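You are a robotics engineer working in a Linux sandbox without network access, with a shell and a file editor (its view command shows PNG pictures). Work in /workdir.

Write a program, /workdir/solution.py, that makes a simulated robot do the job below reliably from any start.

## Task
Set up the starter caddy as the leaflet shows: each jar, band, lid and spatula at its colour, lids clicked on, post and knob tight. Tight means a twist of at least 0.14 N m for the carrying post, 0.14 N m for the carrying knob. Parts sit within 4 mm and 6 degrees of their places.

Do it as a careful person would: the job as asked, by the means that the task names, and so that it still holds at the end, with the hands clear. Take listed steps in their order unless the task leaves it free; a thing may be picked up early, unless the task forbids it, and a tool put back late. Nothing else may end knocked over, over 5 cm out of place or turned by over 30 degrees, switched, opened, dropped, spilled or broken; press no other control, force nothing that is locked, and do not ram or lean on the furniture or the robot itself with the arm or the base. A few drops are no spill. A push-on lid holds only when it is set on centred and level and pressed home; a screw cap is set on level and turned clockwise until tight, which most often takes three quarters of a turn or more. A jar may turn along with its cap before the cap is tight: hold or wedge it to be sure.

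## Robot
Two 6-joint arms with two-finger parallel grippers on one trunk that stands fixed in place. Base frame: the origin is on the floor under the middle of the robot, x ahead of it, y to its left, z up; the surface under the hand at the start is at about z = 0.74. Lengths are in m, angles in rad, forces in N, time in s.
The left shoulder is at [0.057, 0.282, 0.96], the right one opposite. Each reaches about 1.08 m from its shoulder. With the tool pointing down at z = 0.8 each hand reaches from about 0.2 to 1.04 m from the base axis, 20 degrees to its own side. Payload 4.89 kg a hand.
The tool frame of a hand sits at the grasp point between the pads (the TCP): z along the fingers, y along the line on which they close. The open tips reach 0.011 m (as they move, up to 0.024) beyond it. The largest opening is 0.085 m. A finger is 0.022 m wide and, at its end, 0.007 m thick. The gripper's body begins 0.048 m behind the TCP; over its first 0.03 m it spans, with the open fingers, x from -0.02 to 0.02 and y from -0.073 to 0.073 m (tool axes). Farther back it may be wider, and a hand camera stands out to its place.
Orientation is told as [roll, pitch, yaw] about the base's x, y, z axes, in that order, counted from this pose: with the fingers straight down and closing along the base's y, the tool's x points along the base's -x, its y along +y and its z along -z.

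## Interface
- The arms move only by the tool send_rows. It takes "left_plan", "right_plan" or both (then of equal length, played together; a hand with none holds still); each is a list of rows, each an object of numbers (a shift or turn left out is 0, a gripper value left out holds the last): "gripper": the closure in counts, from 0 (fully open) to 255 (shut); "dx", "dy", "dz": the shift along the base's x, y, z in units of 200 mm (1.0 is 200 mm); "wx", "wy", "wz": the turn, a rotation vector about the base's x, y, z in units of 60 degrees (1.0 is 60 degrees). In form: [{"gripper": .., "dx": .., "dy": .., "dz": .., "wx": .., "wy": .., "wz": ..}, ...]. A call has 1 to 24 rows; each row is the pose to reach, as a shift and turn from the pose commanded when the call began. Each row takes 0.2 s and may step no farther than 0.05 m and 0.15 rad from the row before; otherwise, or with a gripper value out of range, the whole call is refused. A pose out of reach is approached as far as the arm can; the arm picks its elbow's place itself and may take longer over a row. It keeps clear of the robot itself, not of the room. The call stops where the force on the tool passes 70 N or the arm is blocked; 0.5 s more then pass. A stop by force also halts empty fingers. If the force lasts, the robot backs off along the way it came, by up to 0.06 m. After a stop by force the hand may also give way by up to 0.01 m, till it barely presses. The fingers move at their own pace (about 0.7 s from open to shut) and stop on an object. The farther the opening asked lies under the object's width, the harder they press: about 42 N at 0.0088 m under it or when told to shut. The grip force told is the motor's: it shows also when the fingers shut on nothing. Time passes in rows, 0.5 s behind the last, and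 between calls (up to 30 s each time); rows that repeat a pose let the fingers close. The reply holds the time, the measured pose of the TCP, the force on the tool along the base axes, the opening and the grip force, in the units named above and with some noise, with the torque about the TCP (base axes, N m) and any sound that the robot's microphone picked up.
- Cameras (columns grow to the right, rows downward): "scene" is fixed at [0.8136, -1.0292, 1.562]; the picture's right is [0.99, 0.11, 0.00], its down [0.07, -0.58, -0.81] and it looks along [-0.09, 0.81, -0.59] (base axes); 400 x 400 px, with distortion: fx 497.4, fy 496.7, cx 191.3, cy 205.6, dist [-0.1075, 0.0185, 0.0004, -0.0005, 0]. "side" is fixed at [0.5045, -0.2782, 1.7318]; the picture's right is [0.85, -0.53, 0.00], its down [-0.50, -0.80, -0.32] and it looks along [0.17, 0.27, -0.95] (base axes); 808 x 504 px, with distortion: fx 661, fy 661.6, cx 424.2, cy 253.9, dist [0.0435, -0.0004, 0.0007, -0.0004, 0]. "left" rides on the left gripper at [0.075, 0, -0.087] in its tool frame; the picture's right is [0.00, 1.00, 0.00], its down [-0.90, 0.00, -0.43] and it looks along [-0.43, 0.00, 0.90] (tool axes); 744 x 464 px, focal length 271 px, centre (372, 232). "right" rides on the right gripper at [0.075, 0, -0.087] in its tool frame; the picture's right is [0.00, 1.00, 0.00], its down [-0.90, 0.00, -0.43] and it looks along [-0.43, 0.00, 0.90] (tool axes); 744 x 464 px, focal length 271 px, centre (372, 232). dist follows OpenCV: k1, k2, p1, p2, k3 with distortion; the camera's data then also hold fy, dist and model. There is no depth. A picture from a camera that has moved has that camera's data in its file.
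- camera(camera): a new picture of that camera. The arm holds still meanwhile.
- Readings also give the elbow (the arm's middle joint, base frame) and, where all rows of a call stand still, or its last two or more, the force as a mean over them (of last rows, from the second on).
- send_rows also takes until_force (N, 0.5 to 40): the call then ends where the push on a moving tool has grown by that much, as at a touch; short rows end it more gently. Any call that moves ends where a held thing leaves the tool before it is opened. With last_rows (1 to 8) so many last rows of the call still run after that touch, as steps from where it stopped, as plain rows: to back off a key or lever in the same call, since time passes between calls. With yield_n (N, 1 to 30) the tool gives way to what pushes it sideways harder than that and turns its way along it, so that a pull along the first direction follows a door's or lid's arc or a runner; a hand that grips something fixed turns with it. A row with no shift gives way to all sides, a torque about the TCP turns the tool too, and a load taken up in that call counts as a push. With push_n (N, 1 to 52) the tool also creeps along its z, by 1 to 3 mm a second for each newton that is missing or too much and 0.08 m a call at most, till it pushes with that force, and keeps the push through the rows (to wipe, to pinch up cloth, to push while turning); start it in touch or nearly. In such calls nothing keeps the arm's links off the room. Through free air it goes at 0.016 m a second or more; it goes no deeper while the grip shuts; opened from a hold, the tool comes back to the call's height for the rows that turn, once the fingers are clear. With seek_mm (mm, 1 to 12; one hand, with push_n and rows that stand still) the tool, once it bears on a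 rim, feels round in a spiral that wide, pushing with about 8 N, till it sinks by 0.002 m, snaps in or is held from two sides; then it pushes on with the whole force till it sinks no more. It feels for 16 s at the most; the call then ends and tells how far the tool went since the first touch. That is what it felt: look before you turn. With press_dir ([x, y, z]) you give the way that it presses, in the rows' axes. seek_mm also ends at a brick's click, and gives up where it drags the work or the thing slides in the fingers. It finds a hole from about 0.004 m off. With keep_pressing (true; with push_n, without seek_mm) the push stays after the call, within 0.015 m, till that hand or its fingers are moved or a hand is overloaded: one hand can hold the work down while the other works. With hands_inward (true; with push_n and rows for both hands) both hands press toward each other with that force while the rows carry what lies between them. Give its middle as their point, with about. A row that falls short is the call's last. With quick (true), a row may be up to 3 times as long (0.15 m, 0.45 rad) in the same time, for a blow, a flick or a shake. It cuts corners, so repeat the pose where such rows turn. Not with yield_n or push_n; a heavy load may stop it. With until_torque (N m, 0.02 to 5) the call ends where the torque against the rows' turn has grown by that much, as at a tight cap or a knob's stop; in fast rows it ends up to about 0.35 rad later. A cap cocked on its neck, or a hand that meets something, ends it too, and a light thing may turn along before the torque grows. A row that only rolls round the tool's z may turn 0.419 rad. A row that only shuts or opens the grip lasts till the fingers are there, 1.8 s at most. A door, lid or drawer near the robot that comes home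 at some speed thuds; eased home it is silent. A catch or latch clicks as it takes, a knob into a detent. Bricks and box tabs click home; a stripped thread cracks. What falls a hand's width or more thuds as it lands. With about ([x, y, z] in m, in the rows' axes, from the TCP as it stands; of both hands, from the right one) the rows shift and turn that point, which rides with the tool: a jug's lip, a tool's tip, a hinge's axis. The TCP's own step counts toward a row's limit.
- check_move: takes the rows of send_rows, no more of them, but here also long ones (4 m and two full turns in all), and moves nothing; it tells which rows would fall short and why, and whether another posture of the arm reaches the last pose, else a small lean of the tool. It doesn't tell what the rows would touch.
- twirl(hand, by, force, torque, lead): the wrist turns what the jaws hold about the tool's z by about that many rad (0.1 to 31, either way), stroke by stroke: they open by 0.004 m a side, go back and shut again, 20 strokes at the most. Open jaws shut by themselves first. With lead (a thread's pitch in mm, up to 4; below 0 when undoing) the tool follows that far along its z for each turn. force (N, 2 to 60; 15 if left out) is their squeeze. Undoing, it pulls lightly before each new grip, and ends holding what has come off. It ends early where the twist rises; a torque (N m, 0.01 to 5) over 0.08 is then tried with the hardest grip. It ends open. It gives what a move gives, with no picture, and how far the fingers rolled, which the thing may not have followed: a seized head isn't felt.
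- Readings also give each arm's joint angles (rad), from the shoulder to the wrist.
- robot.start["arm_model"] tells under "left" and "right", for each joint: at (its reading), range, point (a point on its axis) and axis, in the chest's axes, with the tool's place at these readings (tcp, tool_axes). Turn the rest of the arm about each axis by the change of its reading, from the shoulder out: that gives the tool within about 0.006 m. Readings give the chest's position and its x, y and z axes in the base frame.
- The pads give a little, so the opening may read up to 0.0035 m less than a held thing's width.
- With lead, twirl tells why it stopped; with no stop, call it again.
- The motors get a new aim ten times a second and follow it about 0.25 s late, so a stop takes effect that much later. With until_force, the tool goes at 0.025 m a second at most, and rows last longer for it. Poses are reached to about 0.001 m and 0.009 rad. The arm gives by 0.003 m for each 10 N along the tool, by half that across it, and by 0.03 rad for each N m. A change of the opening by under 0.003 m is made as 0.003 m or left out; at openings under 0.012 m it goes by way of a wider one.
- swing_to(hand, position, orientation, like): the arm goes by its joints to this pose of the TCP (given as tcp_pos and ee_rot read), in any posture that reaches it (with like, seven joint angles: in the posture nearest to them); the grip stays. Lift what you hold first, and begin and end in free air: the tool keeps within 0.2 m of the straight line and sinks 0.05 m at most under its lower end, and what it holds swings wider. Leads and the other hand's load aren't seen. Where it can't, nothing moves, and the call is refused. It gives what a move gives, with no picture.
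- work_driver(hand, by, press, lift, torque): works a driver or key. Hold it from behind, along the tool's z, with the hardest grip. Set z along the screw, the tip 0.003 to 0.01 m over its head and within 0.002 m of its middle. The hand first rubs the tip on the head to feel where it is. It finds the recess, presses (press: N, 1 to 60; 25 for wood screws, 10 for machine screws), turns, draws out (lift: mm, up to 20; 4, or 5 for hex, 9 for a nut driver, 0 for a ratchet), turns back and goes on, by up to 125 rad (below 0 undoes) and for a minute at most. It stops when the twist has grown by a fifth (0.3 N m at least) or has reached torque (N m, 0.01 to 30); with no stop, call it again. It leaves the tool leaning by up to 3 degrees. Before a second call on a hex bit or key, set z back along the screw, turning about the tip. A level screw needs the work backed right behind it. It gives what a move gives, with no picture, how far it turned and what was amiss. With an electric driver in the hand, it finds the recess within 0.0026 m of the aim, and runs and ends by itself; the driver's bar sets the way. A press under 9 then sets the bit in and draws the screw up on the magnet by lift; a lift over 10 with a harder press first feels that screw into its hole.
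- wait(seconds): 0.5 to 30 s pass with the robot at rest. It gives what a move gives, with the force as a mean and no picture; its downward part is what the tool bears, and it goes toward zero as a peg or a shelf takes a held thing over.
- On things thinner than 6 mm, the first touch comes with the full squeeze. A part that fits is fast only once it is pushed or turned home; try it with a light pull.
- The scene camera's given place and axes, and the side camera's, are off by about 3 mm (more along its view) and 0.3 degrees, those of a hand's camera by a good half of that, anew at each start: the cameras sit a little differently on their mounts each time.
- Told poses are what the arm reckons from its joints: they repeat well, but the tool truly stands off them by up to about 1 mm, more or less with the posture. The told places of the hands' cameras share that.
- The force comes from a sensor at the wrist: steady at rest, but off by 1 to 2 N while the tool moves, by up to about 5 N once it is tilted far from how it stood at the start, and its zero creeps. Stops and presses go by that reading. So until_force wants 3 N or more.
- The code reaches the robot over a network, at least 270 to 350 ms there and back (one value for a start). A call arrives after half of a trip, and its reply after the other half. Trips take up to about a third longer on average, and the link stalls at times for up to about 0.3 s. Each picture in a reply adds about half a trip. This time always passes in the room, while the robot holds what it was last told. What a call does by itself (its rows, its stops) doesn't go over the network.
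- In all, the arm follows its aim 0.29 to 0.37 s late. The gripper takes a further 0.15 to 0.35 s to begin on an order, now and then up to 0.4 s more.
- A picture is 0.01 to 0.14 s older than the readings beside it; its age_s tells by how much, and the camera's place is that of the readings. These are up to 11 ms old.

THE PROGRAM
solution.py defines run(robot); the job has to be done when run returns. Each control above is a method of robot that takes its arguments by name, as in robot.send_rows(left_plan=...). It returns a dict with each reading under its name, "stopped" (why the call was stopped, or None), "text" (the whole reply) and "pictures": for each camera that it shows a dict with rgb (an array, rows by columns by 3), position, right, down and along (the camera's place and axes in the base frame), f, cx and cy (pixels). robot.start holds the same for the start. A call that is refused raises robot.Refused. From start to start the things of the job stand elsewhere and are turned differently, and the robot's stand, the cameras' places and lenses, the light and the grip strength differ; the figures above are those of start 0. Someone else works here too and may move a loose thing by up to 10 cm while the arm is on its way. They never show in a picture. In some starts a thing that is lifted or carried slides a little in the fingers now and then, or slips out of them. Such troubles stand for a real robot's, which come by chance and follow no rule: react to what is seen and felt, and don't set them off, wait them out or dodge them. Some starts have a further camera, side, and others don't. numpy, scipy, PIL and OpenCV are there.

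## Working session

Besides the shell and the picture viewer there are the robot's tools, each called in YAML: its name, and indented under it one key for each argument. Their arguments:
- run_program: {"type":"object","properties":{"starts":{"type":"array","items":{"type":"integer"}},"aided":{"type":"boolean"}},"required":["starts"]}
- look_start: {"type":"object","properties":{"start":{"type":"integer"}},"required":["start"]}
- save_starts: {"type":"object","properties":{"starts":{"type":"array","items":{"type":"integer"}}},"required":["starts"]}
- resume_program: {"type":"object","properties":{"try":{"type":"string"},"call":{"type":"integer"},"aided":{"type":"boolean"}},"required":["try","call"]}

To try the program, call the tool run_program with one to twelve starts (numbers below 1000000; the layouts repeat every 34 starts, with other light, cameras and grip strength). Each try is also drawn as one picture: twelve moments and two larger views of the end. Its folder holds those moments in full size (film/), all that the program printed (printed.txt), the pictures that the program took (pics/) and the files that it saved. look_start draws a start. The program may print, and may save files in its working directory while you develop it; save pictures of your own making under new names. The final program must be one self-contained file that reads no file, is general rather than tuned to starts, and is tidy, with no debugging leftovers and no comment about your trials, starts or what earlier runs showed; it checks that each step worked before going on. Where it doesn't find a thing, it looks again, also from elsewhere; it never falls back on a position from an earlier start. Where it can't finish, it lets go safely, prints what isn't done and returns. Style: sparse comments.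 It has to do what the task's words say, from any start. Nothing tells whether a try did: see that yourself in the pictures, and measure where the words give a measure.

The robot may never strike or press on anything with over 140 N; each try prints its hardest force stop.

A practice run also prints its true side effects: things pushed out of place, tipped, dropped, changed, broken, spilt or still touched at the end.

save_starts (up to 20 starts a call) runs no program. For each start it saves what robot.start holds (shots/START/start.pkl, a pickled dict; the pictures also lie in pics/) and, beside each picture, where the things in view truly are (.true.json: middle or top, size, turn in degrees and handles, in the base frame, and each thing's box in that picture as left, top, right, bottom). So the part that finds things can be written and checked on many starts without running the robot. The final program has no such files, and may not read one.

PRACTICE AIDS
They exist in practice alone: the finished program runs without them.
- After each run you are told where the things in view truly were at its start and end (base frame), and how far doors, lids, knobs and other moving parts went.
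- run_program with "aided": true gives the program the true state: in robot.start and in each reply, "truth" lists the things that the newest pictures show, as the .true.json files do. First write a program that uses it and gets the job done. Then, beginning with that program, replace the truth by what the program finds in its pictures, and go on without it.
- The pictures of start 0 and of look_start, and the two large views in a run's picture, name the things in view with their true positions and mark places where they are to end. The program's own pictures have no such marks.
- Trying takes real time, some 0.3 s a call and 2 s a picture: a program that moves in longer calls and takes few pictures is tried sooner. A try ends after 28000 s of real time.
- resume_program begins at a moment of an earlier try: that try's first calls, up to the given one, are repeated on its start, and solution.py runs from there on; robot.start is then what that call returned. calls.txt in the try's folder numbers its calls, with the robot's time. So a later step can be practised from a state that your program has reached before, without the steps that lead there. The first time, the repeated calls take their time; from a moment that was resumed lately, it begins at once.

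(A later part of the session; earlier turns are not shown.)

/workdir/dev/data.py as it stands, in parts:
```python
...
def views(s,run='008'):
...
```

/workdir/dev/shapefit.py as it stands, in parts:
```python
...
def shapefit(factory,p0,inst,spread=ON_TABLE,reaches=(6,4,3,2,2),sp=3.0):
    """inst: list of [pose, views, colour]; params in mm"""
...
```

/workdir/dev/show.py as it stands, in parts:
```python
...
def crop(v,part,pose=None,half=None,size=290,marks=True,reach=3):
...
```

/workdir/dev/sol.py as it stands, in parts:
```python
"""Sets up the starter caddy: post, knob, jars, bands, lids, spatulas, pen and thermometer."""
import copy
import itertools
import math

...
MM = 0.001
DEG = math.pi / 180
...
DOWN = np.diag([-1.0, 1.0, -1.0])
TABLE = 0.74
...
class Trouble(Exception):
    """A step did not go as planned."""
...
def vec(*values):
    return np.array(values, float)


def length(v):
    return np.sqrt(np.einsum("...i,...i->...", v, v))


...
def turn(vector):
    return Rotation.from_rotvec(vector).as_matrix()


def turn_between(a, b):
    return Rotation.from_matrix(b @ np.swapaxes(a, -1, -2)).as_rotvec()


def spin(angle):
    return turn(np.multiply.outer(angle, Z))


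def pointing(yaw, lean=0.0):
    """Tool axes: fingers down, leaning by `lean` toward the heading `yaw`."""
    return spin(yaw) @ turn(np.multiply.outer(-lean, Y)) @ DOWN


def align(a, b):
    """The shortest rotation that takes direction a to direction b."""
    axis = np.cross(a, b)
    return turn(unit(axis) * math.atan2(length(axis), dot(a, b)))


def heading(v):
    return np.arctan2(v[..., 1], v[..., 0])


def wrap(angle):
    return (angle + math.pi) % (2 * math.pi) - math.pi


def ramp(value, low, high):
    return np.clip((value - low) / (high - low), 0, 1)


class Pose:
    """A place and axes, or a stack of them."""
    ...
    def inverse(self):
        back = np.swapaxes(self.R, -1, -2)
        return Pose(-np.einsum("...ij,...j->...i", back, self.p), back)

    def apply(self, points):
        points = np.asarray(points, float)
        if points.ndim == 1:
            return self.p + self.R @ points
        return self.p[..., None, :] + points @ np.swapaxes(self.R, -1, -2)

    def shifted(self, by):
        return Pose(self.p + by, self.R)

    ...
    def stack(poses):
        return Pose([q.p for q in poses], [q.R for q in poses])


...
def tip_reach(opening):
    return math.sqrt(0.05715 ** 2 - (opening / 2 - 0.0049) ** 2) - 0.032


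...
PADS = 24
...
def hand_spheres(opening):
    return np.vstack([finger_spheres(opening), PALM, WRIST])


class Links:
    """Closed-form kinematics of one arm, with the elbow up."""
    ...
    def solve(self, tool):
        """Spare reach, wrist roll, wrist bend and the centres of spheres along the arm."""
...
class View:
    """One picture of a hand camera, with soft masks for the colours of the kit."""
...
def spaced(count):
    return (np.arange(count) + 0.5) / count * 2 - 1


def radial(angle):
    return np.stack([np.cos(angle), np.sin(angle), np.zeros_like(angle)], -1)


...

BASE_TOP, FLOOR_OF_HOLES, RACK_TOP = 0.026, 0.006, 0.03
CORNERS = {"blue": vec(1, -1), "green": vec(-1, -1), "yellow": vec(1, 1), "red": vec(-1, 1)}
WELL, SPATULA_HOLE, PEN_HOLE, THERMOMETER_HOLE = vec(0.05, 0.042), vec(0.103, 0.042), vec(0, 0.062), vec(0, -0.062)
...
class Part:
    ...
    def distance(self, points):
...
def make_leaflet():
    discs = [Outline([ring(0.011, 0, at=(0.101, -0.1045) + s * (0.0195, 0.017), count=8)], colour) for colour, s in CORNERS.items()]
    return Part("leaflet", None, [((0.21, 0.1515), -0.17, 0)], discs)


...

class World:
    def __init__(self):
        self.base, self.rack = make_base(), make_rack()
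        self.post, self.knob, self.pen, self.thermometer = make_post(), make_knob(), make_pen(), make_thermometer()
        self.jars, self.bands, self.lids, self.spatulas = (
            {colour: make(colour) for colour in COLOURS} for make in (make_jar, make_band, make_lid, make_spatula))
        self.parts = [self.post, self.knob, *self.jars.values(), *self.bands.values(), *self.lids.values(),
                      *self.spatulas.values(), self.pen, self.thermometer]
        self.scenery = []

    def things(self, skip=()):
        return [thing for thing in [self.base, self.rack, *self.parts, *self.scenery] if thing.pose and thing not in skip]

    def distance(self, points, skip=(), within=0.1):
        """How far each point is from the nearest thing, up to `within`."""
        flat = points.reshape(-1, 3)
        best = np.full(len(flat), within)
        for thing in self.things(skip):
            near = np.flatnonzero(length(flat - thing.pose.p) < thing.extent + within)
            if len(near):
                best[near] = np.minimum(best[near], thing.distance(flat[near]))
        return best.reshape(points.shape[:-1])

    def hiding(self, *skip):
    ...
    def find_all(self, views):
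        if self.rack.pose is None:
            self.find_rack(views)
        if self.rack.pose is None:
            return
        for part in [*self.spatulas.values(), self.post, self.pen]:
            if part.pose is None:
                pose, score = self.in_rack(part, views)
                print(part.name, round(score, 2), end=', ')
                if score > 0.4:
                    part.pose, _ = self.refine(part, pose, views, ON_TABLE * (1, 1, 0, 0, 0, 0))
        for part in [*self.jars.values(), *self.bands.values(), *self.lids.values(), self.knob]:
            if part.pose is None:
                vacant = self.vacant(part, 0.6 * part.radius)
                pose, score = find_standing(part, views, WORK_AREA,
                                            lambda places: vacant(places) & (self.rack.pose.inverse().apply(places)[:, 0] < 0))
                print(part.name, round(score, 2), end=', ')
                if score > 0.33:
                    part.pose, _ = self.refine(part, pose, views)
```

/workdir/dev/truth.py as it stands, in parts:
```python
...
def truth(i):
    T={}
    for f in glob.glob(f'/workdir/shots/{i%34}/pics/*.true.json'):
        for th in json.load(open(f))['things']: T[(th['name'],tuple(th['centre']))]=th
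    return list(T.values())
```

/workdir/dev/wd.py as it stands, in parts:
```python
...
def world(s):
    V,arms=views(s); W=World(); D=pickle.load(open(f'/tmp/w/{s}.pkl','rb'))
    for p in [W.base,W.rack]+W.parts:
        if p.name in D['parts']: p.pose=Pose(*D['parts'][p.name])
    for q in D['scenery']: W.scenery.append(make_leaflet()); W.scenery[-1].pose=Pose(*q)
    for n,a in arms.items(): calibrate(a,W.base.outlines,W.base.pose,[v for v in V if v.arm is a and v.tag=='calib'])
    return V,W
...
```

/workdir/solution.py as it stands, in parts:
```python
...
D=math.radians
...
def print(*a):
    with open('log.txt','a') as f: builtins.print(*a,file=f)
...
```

View /tmp/a.png

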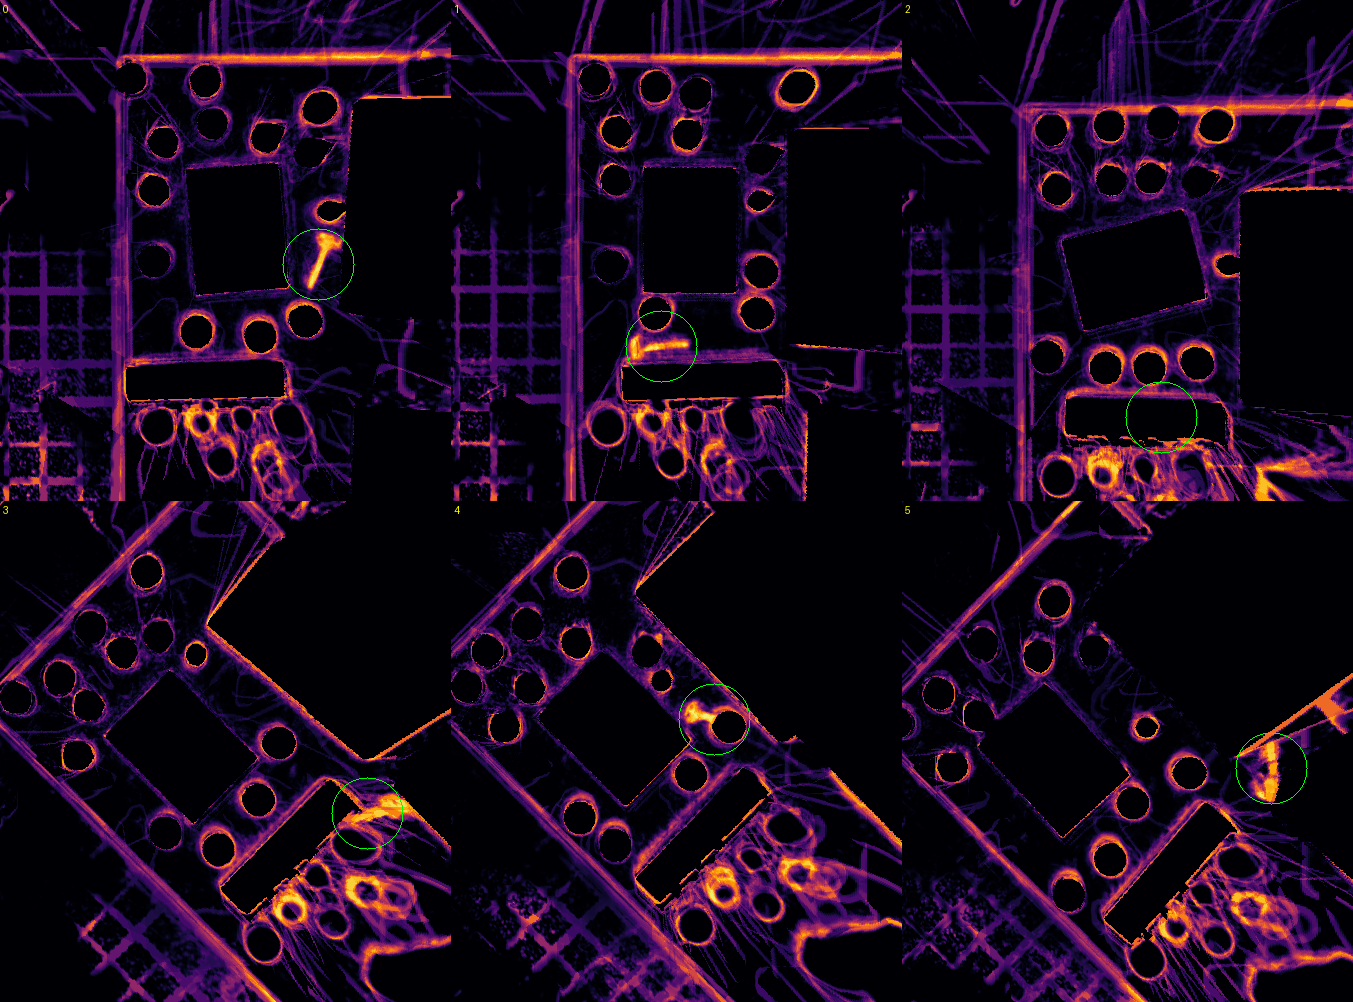

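```bash
cd /workdir
cat > build.py <<'E'
import glob,sys
parts=sorted(glob.glob('/workdir/src/[1-8]*.py'))
text=''.join(open(p).read() for p in parts)
clean=''.join(l for l in text.splitlines(True) if '#DBG' not in l)
open('/workdir/dev/sol.py','w').write(text+'\ndef dbg(*a): pass\ndef mm(v): return np.round(np.asarray(v)*1e3,1).tolist()\n')
if sys.argv[1:]==['final']: open('/workdir/solution.py','w').write(clean)
elif len(sys.argv)>1: open('/workdir/solution.py','w').write(text+''.join(open(f'/workdir/src/{n}').read() for n in sys.argv[1:]))
E
cat > src/50_arm.py <<'E'


# ---------------------------------------------------------------- moving an arm

FULL_OPENING = 0.0852


class Dropped(Trouble):
    """What the hand held is gone."""


def between(start, goal, yaw, shares):
    """Poses from start to goal that turn by `yaw` about the vertical and swing no more than they must."""
    swing = turn_between(np.eye(3), align(goal.R[2], start.R[2]))
    return Pose(start.p + np.outer(shares, goal.p - start.p), spin(yaw * shares) @ start.R @ turn(np.outer(shares, swing)))


def least_yaw(start, goal):
    return turn_between(start.R @ align(goal.R[2], start.R[2]), goal.R)[2]


def steps(start, goal, yaw, shift, angle):
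    turning = abs(yaw) + math.acos(min(1, start.R[2] @ goal.R[2]))
    return max(1, math.ceil(length(goal.p - start.p) / shift), math.ceil(turning / angle))


class Arm:
    def __init__(self, robot, name, world):
        self.robot, self.name, self.world = robot, name, world
        self.links = Links(robot.start, name)
        self.rest = Pose((0.42, 0.44 * self.links.side, 1.1), DOWN)
        self.mount, self.whites = np.zeros(6), []
        self.held = self.in_hand = self.held_width = None
        self.read(robot.start)
        self.aim = self.tool

    def read(self, reply):
        self.reply = reply
        self.tool = Pose(reply[f"{self.name}_tcp_pos"],
                         Rotation.from_euler("xyz", reply[f"{self.name}_ee_rot"]).as_matrix() @ DOWN)
        self.opening = float(np.clip(reply[f"{self.name}_gripper_width"], 0, FULL_OPENING))
        self.force = np.array(reply[f"{self.name}_wrist_force"])
        if self.held:
            self.held.pose = self.tool @ self.in_hand
            if "left the tool" in (reply["stopped"] or "") or self.opening < self.held_width - min(0.005, self.held_width / 2):
                name, self.held, self.aim = self.held.name, None, self.tool
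                raise Dropped(f"the {name} slipped out of the fingers")

    def picture(self):
        return View(self.robot.camera(camera=self.name)["pictures"][self.name], self)

    def send(self, poses, opening=None, **options):
        """Plays rows through these poses. True if it ran to their end."""
        rows = []
        for pose in poses:
            values = [*(pose.p - self.aim.p) / 0.2, *turn_between(self.aim.R, pose.R) / (60 * DEG)]
            rows.append(dict(zip(("dx", "dy", "dz", "wx", "wy", "wz"), map(float, values))))
            if opening is not None:
                rows[-1]["gripper"] = int(np.clip(round(255 * (1 - opening / FULL_OPENING)), 0, 255))
        try:
            self.read(self.robot.send_rows(**{f"{self.name}_plan": rows}, **options))
        except self.robot.Refused as refusal:
            raise Trouble(f"a move was refused: {refusal}")
        miss, twist = self.tool.p - poses[-1].p, turn_between(poses[-1].R, self.tool.R)
        arrived = not self.reply["stopped"] and length(miss) < 0.004 and length(twist) < 0.04
        self.aim = Pose(poses[-1].p + 0.2 * miss, turn(0.2 * twist) @ poses[-1].R) if arrived else self.tool
        return arrived

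    def grip(self, opening):
        self.send([self.aim], opening)

    def move(self, goal, yaw=None, opening=None):
        """Goes straight to a pose through free air."""
        yaw = least_yaw(self.aim, goal) if yaw is None else yaw
        count = steps(self.aim, goal, yaw, *((0.025, 0.11) if self.held else (0.04, 0.14)))
        shares = np.arange(1, count + 1) / count
        if count > 1:
            shares = np.concatenate([[0.4], np.arange(1, count), [count - 0.35, count]]) / count
        poses = between(self.aim, goal, yaw, shares)
        for rows in np.array_split(np.arange(len(shares)), math.ceil(len(shares) / 20)):
            if not self.send([poses[k] for k in rows], opening, **{}):
                raise Trouble(f"the {self.name} arm fell short: {self.reply['stopped'] or 'out of reach'}")

    def shift(self, by):
        self.move(self.aim.shifted(by))

    def feel(self, by, force=4, step=0.002):
        """Moves by a shift till something is touched. True if it was."""
        count = math.ceil(length(by) / step)
        for rows in np.array_split(np.arange(1, count + 1), math.ceil(count / 24)):
            if not self.send([self.aim.shifted(by * (k - rows[0] + 1) / count) for k in rows], until_force=force):
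                return True
        return False

    def settle(self, point, goal, axes=(1, 1, 0)):
        """Brings a point that rides with the tool onto the goal, as nearly as the joints' steps allow."""
        for enough in (0.3, 0.35, 0.4, 0.5, 0.6, 0.7):
            miss = (goal - self.tool.apply(point)) * axes
            if length(miss) < enough * MM:
                break
            self.shift(miss * (1 if length(miss) > 1.5 * MM else 0.75))

    def clearance(self, tools, opening, skip=(), load=None):
        """The least gap to the room at each tool pose; -1 where the arm cannot stand so."""
        spare, roll, bend, links = self.links.solve(tools)
        gap = np.full(len(spare), -1.0)
        able = (spare > 0.008) & (spare < 0.55) & (np.abs(roll) < 2.85) & (bend < 62 * DEG)
        if able.any():
            hand = hand_spheres(opening)
            hand[PADS:, 3] += 0.003
            hand = np.vstack([hand, np.zeros((0, 4)) if load is None else load])
            points = np.concatenate([tools[able].apply(hand[:, :3]), links[able]], 1)
            radii = np.concatenate([hand[:, 3], Links.RADII + 0.01])
            room = self.world.distance(points, skip, radii + 0.03)
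            room = np.minimum(room, 4 * (points[..., 2] - TABLE - radii) + radii)
            room = np.minimum(room, np.minimum(points[..., 0] - 0.15, points[..., 1] * self.links.side + 0.36))
            gap[able] = (room - radii).min(1)
        return gap

    def load(self):
        if self.held:
            spheres = self.held.spheres()
            return np.column_stack([self.in_hand.apply(spheres[:, :3]), spheres[:, 3]])

    def route(self, start, goal, opening, margin=0.018):
        """The shortest clear way, as legs of (pose, yaw), by way of a point near each end."""
        skip, load = (self.held,), self.load()
        _, rolls, _, _ = self.links.solve(Pose.stack([start, goal]))
        yaw = least_yaw(start, goal)
        wanted = wrap(heading(goal.p - self.links.shoulder) - heading(start.p - self.links.shoulder)) - (rolls[1] - rolls[0])
        yaw += 2 * math.pi * round((wanted - yaw) / (2 * math.pi))
        ends = self.clearance(Pose.stack([start, goal]), opening, skip, load) - 0.002

        def clear(first, last, turning):
            count = steps(first, last, turning, 0.012, 0.1)
            poses = between(first, last, turning, np.arange(1, count + 1) / count)
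            needed = np.minimum(ends[0] + 0.15 * length(poses.p - start.p), ends[1] + 0.15 * length(poses.p - goal.p))
            return (self.clearance(poses, opening, skip, load) >= np.clip(needed, -0.02, margin)).all()

        aside = np.vstack([np.zeros(3), 0.045 * radial(math.pi * spaced(8)), 0.11 * radial(math.pi * spaced(8))])
        offsets = np.array([side + up * Z for side in aside for up in (0, 0.025, 0.05, 0.08, 0.11, 0.15, 0.2, 0.26)])
        vias = [end.shifted(offsets) for end in (start, goal)]
        vias = [[via[k] for k in np.flatnonzero((self.clearance(via, opening, skip, load) >= margin) | (length(offsets) == 0))]
                for via in vias]
        first, last = (np.array([via.p for via in side]) for side in vias)
        cost = (1.3 * length(first - start.p)[:, None] + length(first[:, None] - last) + 1.3 * length(last - goal.p)
                + 0.5 * length((first - start.p)[:, None, :2]) + 0.5 * length((last - goal.p)[:, :2]))
        leaves = functools.cache(lambda k: clear(start, vias[0][k], 0))
        arrives = functools.cache(lambda k: clear(vias[1][k], goal, 0))
        for _ in range(400):
            a, b = np.unravel_index(cost.argmin(), cost.shape)
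            if not np.isfinite(cost[a, b]):
                break
            if not leaves(a):
                cost[a] = np.inf
            elif not arrives(b):
                cost[:, b] = np.inf
            elif clear(vias[0][a], vias[1][b], yaw):
                return [(vias[0][a], 0), (vias[1][b], yaw), (goal, 0)]
            else:
                cost += 0.03 * np.outer(length(first - first[a]) < 0.05, length(last - last[b]) < 0.05)
                cost[a, b] = np.inf
        return None

    def travel(self, goal, opening=None):
        widest = max(self.opening, opening or 0)
        legs = self.route(self.aim, goal, widest) or self.route(self.aim, goal, widest, 0.008)
        if not legs:
            raise Trouble(f"no clear way for the {self.name} arm")
        for pose, yaw in legs:
            if length(pose.p - self.aim.p) > 0.002 or abs(yaw) > 0.005 or length(turn_between(self.aim.R, pose.R)) > 0.012:
                self.move(pose, yaw + wrap(least_yaw(self.aim, pose) - yaw), opening)
        if opening is not None and abs(self.opening - opening) > 0.002:
            self.grip(opening)
E
python - <<'E'
p='/workdir/src/10_base.py';s=open(p).read()
s=s.replace("import copy\n","import copy\nimport functools\n")
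open(p,'w').write(s)
p='/workdir/src/50_arm.py';s=open(p).read()
s=s.replace(", opening, **{}):",", opening):")
open(p,'w').write(s)
p='/workdir/src/40_world.py';s=open(p).read()
s=s.replace('''        flat = points.reshape(-1, 3)
        best = np.full(len(flat), within)
        for thing in self.things(skip):
            near = np.flatnonzero(length(flat - thing.pose.p) < thing.extent + within)
            if len(near):
                best[near] = np.minimum(best[near], thing.distance(flat[near]))
''','''        flat = points.reshape(-1, 3)
        best = np.broadcast_to(within, points.shape[:-1]).flatten()
        low, high = (flat - best[:, None]).min(0, initial=9), (flat + best[:, None]).max(0, initial=-9)
        for thing in self.things(skip):
            if (thing.pose.p + thing.extent > low).all() and (thing.pose.p - thing.extent < high).all():
                near = np.flatnonzero(length(flat - thing.pose.p) < thing.extent + best)
                best[near] = np.minimum(best[near], thing.distance(flat[near]))
''')
open(p,'w').write(s)
E
cat > src/60_grasp.py <<'E'


# ---------------------------------------------------------------- choosing a grasp

# Width, height of the middle of the hold, and how far the finger tips reach past that.
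HOLDS = {"post": (0.022, 0.106, 0.016), "knob": (0.034, 0.011, 0.008), "jar": (0.048, 0.064, 0.011),
         "band": (0.058, 0.007, 0.0045), "lid": (0.055, 0.008, 0.005), "spatula": (0.006, 0.117, 0.012),
         "pen": (0.014, 0.11, 0.014), "thermometer": (0.036, 0.105, 0.007)}
ALL_ROUND = np.arange(0, 360, 10) * DEG
HOVER = 0.012


def upright(pose):
    return pose.R[2, 2] > 0.9


class Grasp:
    """A way to hold a part: the tool's pose in the part's frame, to be spun about the part's axis."""

    def __init__(self, part, lean, width=None, spins=ALL_ROUND, cost=0.0):
        usual, height, past = HOLDS[part.kind]
        self.part, self.lean, self.width, self.spins = part, lean, width or usual, spins
        self.cost = cost + (lean / (20 * DEG)) ** 2 * 0.5 + 0.3 * (lean != 0) + 0.05 * (lean < 0)
        if height < 0.02 and upright(part.pose):
            height += 0.011 * abs(math.sin(lean))
        axes = pointing(0, lean)
        self.hold = height * Z
        self.tool = Pose(self.hold - (tip_reach(self.width) - past) * axes[:, 2], axes)
        self.back = max(0.04, (part.height - height) * math.cos(lean) + part.radius * abs(math.sin(lean)) + 0.03) + past

    def at(self, pose, spins):
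        return pose @ Pose(np.zeros(3), spin(spins)) @ self.tool

    def backed(self, tools, share=1.0):
        return tools @ Pose(-self.back * share * Z)

    def rate(self, arm, pose, spins, opening, lift):
        """The cost of taking or leaving the part at a pose, for each spin: coming, going and `lift` upward."""
        tools = self.at(pose, spins)
        gap = arm.clearance(tools, self.width, (self.part,))
        for checked, wide in ((tools, opening), (self.backed(tools), opening), (self.backed(tools, 0.5), opening),
                              (tools.shifted(lift * Z), self.width), (tools.shifted(lift / 2 * Z), self.width)):
            live = gap > 0.001
            if live.any():
                gap[live] = np.minimum(gap[live], arm.clearance(checked[live], wide, (self.part,)))
        spare, roll, bend, _ = arm.links.solve(tools.shifted(lift * Z))
        cost = (2.5 * ramp(gap, 0.012, 0.001) ** 2 + 0.6 * ramp(spare, 0.05, 0.008) + 0.05 * roll ** 2
                + 0.5 * ramp(bend, 35 * DEG, 62 * DEG) + 6 * tools.R[:, 2, 1] ** 2)
        return np.where(gap > 0.001, cost, np.inf), roll


def grasps_of(part):
    if not upright(part.pose):
        return [Grasp(part, sign * lean * DEG, cost=-1) for lean in (32, 39, 46, 53) for sign in (1, -1)]
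    leans = [sign * lean * DEG for lean in (8, 15, 22, 29, 36, 43) for sign in (1, -1)] + [0.0]
    if part.kind == "spatula":
        return ([Grasp(part, lean, spins=vec(0, math.pi)) for lean in leans]
                + [Grasp(part, lean, 0.021, vec(-0.5, 0.5) * math.pi, 1.0) for lean in leans])
    return [Grasp(part, lean) for lean in leans]


class Plan:
    """One arm, grasp and pair of spins that take a part from where it is to a goal."""

    def __init__(self, cost, arm, grasp, opening, taking, leaving):
        self.cost, self.arm, self.grasp, self.opening, self.taking, self.leaving = cost, arm, grasp, opening, taking, leaving


def best_plan(arms, grasps, start, goal, lifts, surcharge=lambda arm: 0.0):
    best = None
    for grasp, arm in itertools.product(sorted(grasps, key=lambda g: g.cost), arms):
        for gap, extra in ((0.009, 0.0), (0.005, 0.5)):
            least = grasp.cost + extra + surcharge(arm)
            if best and least >= best.cost:
                break
            opening = min(FULL_OPENING, grasp.width + 2 * gap)
            taking, first = grasp.rate(arm, start, grasp.spins, opening, lifts[0])
            if np.isfinite(taking.min()):
                leaving, last = grasp.rate(arm, goal, grasp.spins, grasp.width + 0.01, lifts[1])
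                cost = least + taking[:, None] + leaving + 0.08 * np.abs(first[:, None] - last)
                a, b = np.unravel_index(cost.argmin(), cost.shape)
                if cost[a, b] < (best.cost if best else np.inf):
                    best = Plan(cost[a, b], arm, grasp, opening, grasp.spins[a], grasp.spins[b])
    return best
E
python - <<'E'
p='/workdir/src/40_world.py';s=open(p).read()
s=s.replace('''        self.scenery = []
''','''        self.scenery, self.seated = [], {}
        self.seats = {self.post: Seat((0, 0), BASE_TOP + 0.005, 0.04), self.knob: Seat((0, 0), 0.155, 0.162),
                      self.pen: Seat(PEN_HOLE, FLOOR_OF_HOLES, BASE_TOP),
                      self.thermometer: Seat(THERMOMETER_HOLE, FLOOR_OF_HOLES, BASE_TOP)}
        for colour, corner in CORNERS.items():
            self.seats[self.jars[colour]] = Seat(corner * WELL, FLOOR_OF_WELLS, BASE_TOP)
            self.seats[self.bands[colour]] = Seat(corner * WELL, FLOOR_OF_WELLS + 0.04, FLOOR_OF_WELLS + 0.078)
            self.seats[self.lids[colour]] = Seat(corner * WELL, FLOOR_OF_WELLS + 0.066, FLOOR_OF_WELLS + 0.078)
            self.seats[self.spatulas[colour]] = Seat(corner * SPATULA_HOLE, FLOOR_OF_HOLES, BASE_TOP)

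    def goal(self, part):
        return self.base.pose @ Pose(self.seats[part].place)

    def set_base(self, pose):
        self.base.pose = pose
        for part, local in self.seated.items():
            part.pose = pose @ local

    def sunk(self, part):
        """How far a part has to rise to be out of its hole."""
        if upright(part.pose) and self.rack.distance(part.pose.p + 0.002 * Z) < 0:
            return RACK_TOP - FLOOR_OF_HOLES
        if upright(part.pose) and length((part.pose.p - self.goal(part).p)[:2]) < 0.01:
            return max(0, TABLE + self.seats[part].mouth - part.pose.p[2])
        return max(0, TABLE + BASE_TOP - part.pose.p[2]) if self.base.distance(part.pose.p) < 0 else 0.0
''')
s=s.replace('''class World:''','''class Seat:
    """Where a part's foot ends on the base, and the height at which it goes in."""

    def __init__(self, at, floor, mouth):
        self.place, self.mouth, self.depth = vec(*at, floor), mouth, mouth - floor


class World:''')
s=''.join(l.rstrip('\n')+'  #DBG\n' if 'print(' in l else l for l in s.splitlines(True)).replace("print(part.name, round(score, 2), end=', ')","dbg('found', part.name, round(score, 2))")
open(p,'w').write(s)
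p='/workdir/src/30_parts.py';s=open(p).read()
s=s.replace("BASE_TOP, FLOOR_OF_HOLES, RACK_TOP = 0.026, 0.006, 0.03","BASE_TOP, FLOOR_OF_WELLS, FLOOR_OF_HOLES, RACK_TOP = 0.026, 0.008, 0.006, 0.03")
open(p,'w').write(s)
E
python build.py; cat > /tmp/t.py <<'E'
import sys,time;sys.path.insert(0,'dev')
from data import *
from sol import *
class Rb: pass
def load(s):
    W=World(); D=pickle.load(open(f'/tmp/w/{s}.pkl','rb'))
    for p in [W.base,W.rack]+W.parts:
        if p.name in D['parts']: p.pose=Pose(*D['parts'][p.name])
    for q in D['scenery']: W.scenery.append(make_leaflet()); W.scenery[-1].pose=Pose(*q)
    r=Rb(); r.start=pickle.load(open(f'shots/{s%34}/start.pkl','rb'))
    t=[t for t in truth(s) if 'thermo' in t['name']][0]
    if t['tilt']>45:
        R=spin((t['yaw']-90)*DEG)@turn(t['tilt']*DEG*Y); W.thermometer.pose=Pose(np.array(t['centre'])-0.055*R[:,2],R)
    else: W.thermometer.pose=Pose([*t['centre'][:2],0.746])
    return W,[Arm(r,n,W) for n in ('left','right')]
if __name__=='__main__':
  for s in map(int,sys.argv[1:]):
    W,A=load(s); out=[]; t0=time.time(); tr=0
    for part in W.parts:
        goal=W.goal(part); lifts=(W.sunk(part)+HOVER,W.seats[part].depth+HOVER)
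        p=best_plan(A,grasps_of(part),part.pose,goal,lifts)
        if p:
            a=p.arm; t1=time.time()
            r0=a.route(a.rest,p.grasp.backed(p.grasp.at(part.pose,p.taking)),p.opening)
            t=p.grasp.at(part.pose,p.taking); a.held=part; a.in_hand=t.inverse()@part.pose
            r=a.route(t.shifted(lifts[0]*Z),p.grasp.at(goal,p.leaving).shifted(lifts[1]*Z),p.grasp.width)
            out.append(f"{part.name[0] if part.colour else ''}{part.kind[:3]}:{a.name[0]}{p.grasp.lean/DEG:.0f}{'e' if p.grasp.width==.021 else ''},{p.cost:.1f}"+('' if r0 else ' NOWAY0')+(f",h{max((q@a.in_hand).p[2] for q,_ in r)*1e3-740:.0f}" if r else ' NOWAY')); a.held=None; tr+=time.time()-t1
        else: out.append(part.name+' NONE')
        part.pose=goal
    print(s,' '.join(out),f'{time.time()-t0:.0f}s {tr:.0f}s')
E
cp /tmp/t.py dev/plantest.py; (python /tmp/t.py 3 4 7 11 15 > /tmp/o1 2>&1 & python /tmp/t.py 17 28 29 32 42 > /tmp/o2 2>&1; wait); cat /tmp/o1 /tmp/o2
```

```text
3 pos:r15,1.1 NOWAY0,h67 kno:l0,0.4 NOWAY0,h199 bjar:l-8,0.4 NOWAY0,h162 gjar:r15,0.6 NOWAY0,h62 yjar:l-8,0.6 NOWAY0,h92 rjar:r-8,0.4 NOWAY0,h63 bban:r8,1.7 NOWAY0,h123 gban:r8,1.7 NOWAY0,h162 yban:r0,1.4 NOWAY0,h148 rban:r0,1.4 NOWAY0,h123 blid:l0,1.8 NOWAY0,h178 glid:r0,1.8 NOWAY0,h123 ylid:r0,1.8 NOWAY0,h178 rlid:l0,1.8 NOWAY0,h123 bspa:r0e,1.0 NOWAY0,h63 gspa:r0e,1.1 NOWAY0,h118 yspa:r15,1.2 NOWAY0,h63 rspa:r0e,1.1 NOWAY0,h67 pen:r0,0.0 NOWAY0,h148 thermometer NONE 10s 5s
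4 pos:r29,2.7 NOWAY0,h67 kno:l-8,0.7 NOWAY0,h199 bjar:l-8,0.4 NOWAY0,h162 gjar:r15,0.6 NOWAY0,h62 yjar:l-8,0.6 NOWAY0,h62 rjar:r-8,0.4 NOWAY0,h162 bban:r8,1.7 NOWAY0,h123 gban:r8,1.9 NOWAY0,h123 yban:r0,1.4 NOWAY0,h123 rban:r0,1.4 NOWAY0,h123 blid:r0,1.8 NOWAY0,h123 glid:r0,1.8 NOWAY0,h123 ylid:r0,1.8 NOWAY0,h123 rlid:l0,1.8 NOWAY0,h123 bspa:r8e,1.4 NOWAY0,h63 gspa:r0e,1.1 NOWAY0,h118 yspa:r22e,2.1 NOWAY0,h63 rspa:r0e,1.1 NOWAY0,h88 pen:r0,0.0 NOWAY0,h67 thermometer NONE 9s 3s
7 pos:l29,1.9 NOWAY0,h67 kno:l0,0.4 NOWAY0,h199 bjar:r15,0.6 NOWAY0,h212 gjar:r-8,0.4 NOWAY0,h62 yjar:l-8,0.4 NOWAY0,h63 rjar:r-8,0.6 NOWAY0,h162 bban:r0,1.6 NOWAY0,h123 gban:l8,1.7 NOWAY0,h123 yban:l0,1.4 NOWAY0,h123 rban:l0,1.4 NOWAY0,h123 blid:r8,2.1 NOWAY0,h123 glid:r0,1.8 NOWAY0,h123 ylid:l-8,2.2 NOWAY0,h123 rlid:l0,1.8 NOWAY0,h123 bspa:r0e,1.5 NOWAY0,h118 gspa:r0,1.2 NOWAY0,h67 yspa:l15,1.1 NOWAY0,h67 rspa:r0e,1.2 NOWAY0,h63 pen:r0,0.1 NOWAY0,h63 the:r-32,1.1 NOWAY0 NOWAY 10s 5s
11 pos:r0,0.0 NOWAY0,h67 kno:l22,1.1 NOWAY0,h199 bjar:l-8,0.5 NOWAY0,h63 gjar:r-8,0.6 NOWAY0,h62 yjar:l0,1.1 NOWAY0,h92 rjar:l-8,0.4 NOWAY0,h92 bban:r8,1.8 NOWAY0,h123 gban:r8,1.7 NOWAY0,h123 yban:r0,1.4 NOWAY0,h123 rban:l0,1.4 NOWAY0,h208 blid:l0,1.8 NOWAY0,h123 glid:l0,1.8 NOWAY0,h123 ylid:l0,1.8 NOWAY0,h123 rlid:l0,2.0 NOWAY0,h123 bspa:r0e,1.0 NOWAY0,h63 gspa:l0e,1.2 NOWAY0,h67 yspa:r0,0.2 NOWAY0,h63 rspa:l15e,1.8 NOWAY0,h122 pen:l0,0.5 NOWAY0,h192 thermometer NONE 9s 4s
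15 pos:r8,0.5 NOWAY0,h67 kno:r0,0.4 NOWAY0,h199 bjar:l-8,0.4 NOWAY0,h63 gjar:r15,0.6 NOWAY0,h62 yjar:l-8,0.6 NOWAY0,h63 rjar:r-8,0.4 NOWAY0,h63 bban:l0,1.6 NOWAY0,h123 gban:r8,1.7 NOWAY0,h178 yban:r0,1.4 NOWAY0,h123 rban:r0,1.4 NOWAY0,h123 blid:r0,1.8 NOWAY0,h123 glid:r8,2.3 NOWAY0,h123 ylid:r0,1.8 NOWAY0,h178 rlid:l0,1.8 NOWAY0,h123 bspa:r0e,1.1 NOWAY0,h63 gspa:r0e,1.1 NOWAY0,h67 yspa:r0,0.2 NOWAY0,h63 rspa:r0e,1.1 NOWAY0,h67 pen:r0,0.0 NOWAY0,h118 thermometer NONE 8s 3s
17 pos:l43,3.6 NOWAY0,h67 kno:l0,0.4 NOWAY0,h199 bjar:l-8,0.5 NOWAY0,h63 gjar:l-8,0.5 NOWAY0,h63 yjar:l15,0.6 NOWAY0,h63 rjar:r15,0.6 NOWAY0,h62 bban:l0,1.4 NOWAY0,h123 gban:l0,1.4 NOWAY0,h123 yban:r0,1.6 NOWAY0,h248 rban:r0,1.7 NOWAY0,h123 blid:l-15,2.4 NOWAY0,h148 glid:r0,1.8 NOWAY0,h123 ylid:l0,1.8 NOWAY0,h123 rlid:l0,1.8 NOWAY0,h123 bspa:l15,2.8 NOWAY0,h63 gspa:r0e,1.3 NOWAY0,h67 yspa:l22,1.8 NOWAY0,h63 rspa:r8e,1.6 NOWAY0,h148 pen:r0,0.1 NOWAY0,h238 thermometer NONE 9s 4s
28 pos:r8,0.5 NOWAY0,h67 kno:r0,0.7 NOWAY0,h199 bjar:l-8,0.4 NOWAY0 NOWAY gjar:r15,0.6 NOWAY0,h62 yjar:l-8,0.5 NOWAY0,h62 rjar:r-8,0.4 NOWAY0,h63 bban:l0,1.6 NOWAY0,h123 gban:l0,1.7 NOWAY0,h123 yban:r0,1.4 NOWAY0,h123 rban:r0,1.4 NOWAY0 NOWAY blid:r0,1.8 NOWAY0,h123 glid:r0,1.8 NOWAY0,h123 ylid:r0,1.8 NOWAY0,h123 rlid:l0,1.8 NOWAY0,h123 bspa:r0e,1.0 NOWAY0,h63 gspa:r0e,1.1 NOWAY0,h118 yspa:r0,0.2 NOWAY0,h63 rspa:r0e,1.1 NOWAY0,h122 pen:r0,0.0 NOWAY0,h188 thermometer NONE 11s 5s
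29 pos:r0,0.0 NOWAY0,h67 kno:r22,1.2 NOWAY0,h199 bjar:r15,0.8 NOWAY0,h122 gjar:l-8,0.5 NOWAY0,h122 yjar:l15,0.7 NOWAY0,h62 rjar:l15,0.6 NOWAY0,h63 bban:r0,1.6 NOWAY0,h123 gban:r0,1.6 NOWAY0,h123 yban:r0,1.5 NOWAY0,h123 rban:r0,1.6 NOWAY0,h123 blid:r15,2.5 NOWAY0,h248 glid:r0,1.8 NOWAY0,h123 ylid:l0,1.8 NOWAY0,h123 rlid:l0,1.9 NOWAY0,h123 bspa:r8,2.1 NOWAY0,h67 gspa:r0,1.1 NOWAY0,h63 yspa:r8,1.4 NOWAY0 NOWAY rspa:r0e,1.2 NOWAY0,h118 pen:r0,0.1 NOWAY0,h188 the:r0,0.1 NOWAY0,h63 10s 5s
32 pos:r0,0.3 NOWAY0,h67 kno:l8,0.9 NOWAY0,h199 bjar:l-8,0.5 NOWAY0,h188 gjar:r15,0.6 NOWAY0,h62 yjar:l0,1.2 NOWAY0,h92 rjar:l-8,0.4 NOWAY0,h63 bban:r15,1.9 NOWAY0,h123 gban:r8,1.7 NOWAY0,h148 yban:r0,1.4 NOWAY0,h123 rban:l0,1.5 NOWAY0,h148 blid:l0,1.8 NOWAY0,h123 glid:l0,1.8 NOWAY0,h123 ylid:l0,1.9 NOWAY0,h123 rlid:l15,2.4 NOWAY0,h123 bspa:r0e,1.0 NOWAY0,h63 gspa:r0e,1.4 NOWAY0,h118 yspa:r0,0.2 NOWAY0,h63 rspa:r22e,2.1 NOWAY0,h152 pen:r8,0.7 NOWAY0,h122 the:r-39,3.5 NOWAY0,h93 10s 5s
42 pos:r15,0.9 NOWAY0,h67 kno:l0,0.4 NOWAY0,h199 bjar:r15,0.6 NOWAY0,h63 gjar:r-8,0.4 NOWAY0,h62 yjar:l-8,0.4 NOWAY0,h63 rjar:l-8,0.4 NOWAY0,h162 bban:r0,1.7 NOWAY0,h123 gban:l8,1.7 NOWAY0,h123 yban:r0,1.5 NOWAY0,h123 rban:r0,1.5 NOWAY0,h123 blid:r0,1.8 NOWAY0,h123 glid:r0,1.8 NOWAY0,h123 ylid:l0,1.8 NOWAY0 NOWAY rlid:l0,1.8 NOWAY0,h123 bspa:r0e,1.2 NOWAY0,h148 gspa:r0,1.3 NOWAY0,h148 yspa:r15,1.0 NOWAY0,h67 rspa:r0e,1.3 NOWAY0,h63 pen:r0,0.0 NOWAY0,h63 thermometer NONE 10s 4s
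```

```bash
cd /workdir; ls; ls src dev; wc -l src/*.py; cat build.py
```

```text
build.py
dev
pics
runs
shots
solution.py
src
start0
dev:
colstat.py
data.py
geo.py
lib0.py
lib1.py
mont.py
plantest.py
shapefit.py
show.py
sol.py
truth.py
wd.py

src:
10_base.py
20_view.py
25_outline.py
30_parts.py
35_find.py
40_world.py
50_arm.py
60_grasp.py
  183 src/10_base.py
  110 src/20_view.py
  195 src/25_outline.py
  132 src/30_parts.py
  154 src/35_find.py
  115 src/40_world.py
  174 src/50_arm.py
   84 src/60_grasp.py
 1147 total
import glob,sys
parts=sorted(glob.glob('/workdir/src/[1-8]*.py'))
text=''.join(open(p).read() for p in parts)
clean=''.join(l for l in text.splitlines(True) if '#DBG' not in l)
open('/workdir/dev/sol.py','w').write(text+'\ndef dbg(*a): pass\ndef mm(v): return np.round(np.asarray(v)*1e3,1).tolist()\n')
if sys.argv[1:]==['final']: open('/workdir/solution.py','w').write(clean)
elif len(sys.argv)>1: open('/workdir/solution.py','w').write(text+''.join(open(f'/workdir/src/{n}').read() for n in sys.argv[1:]))
```

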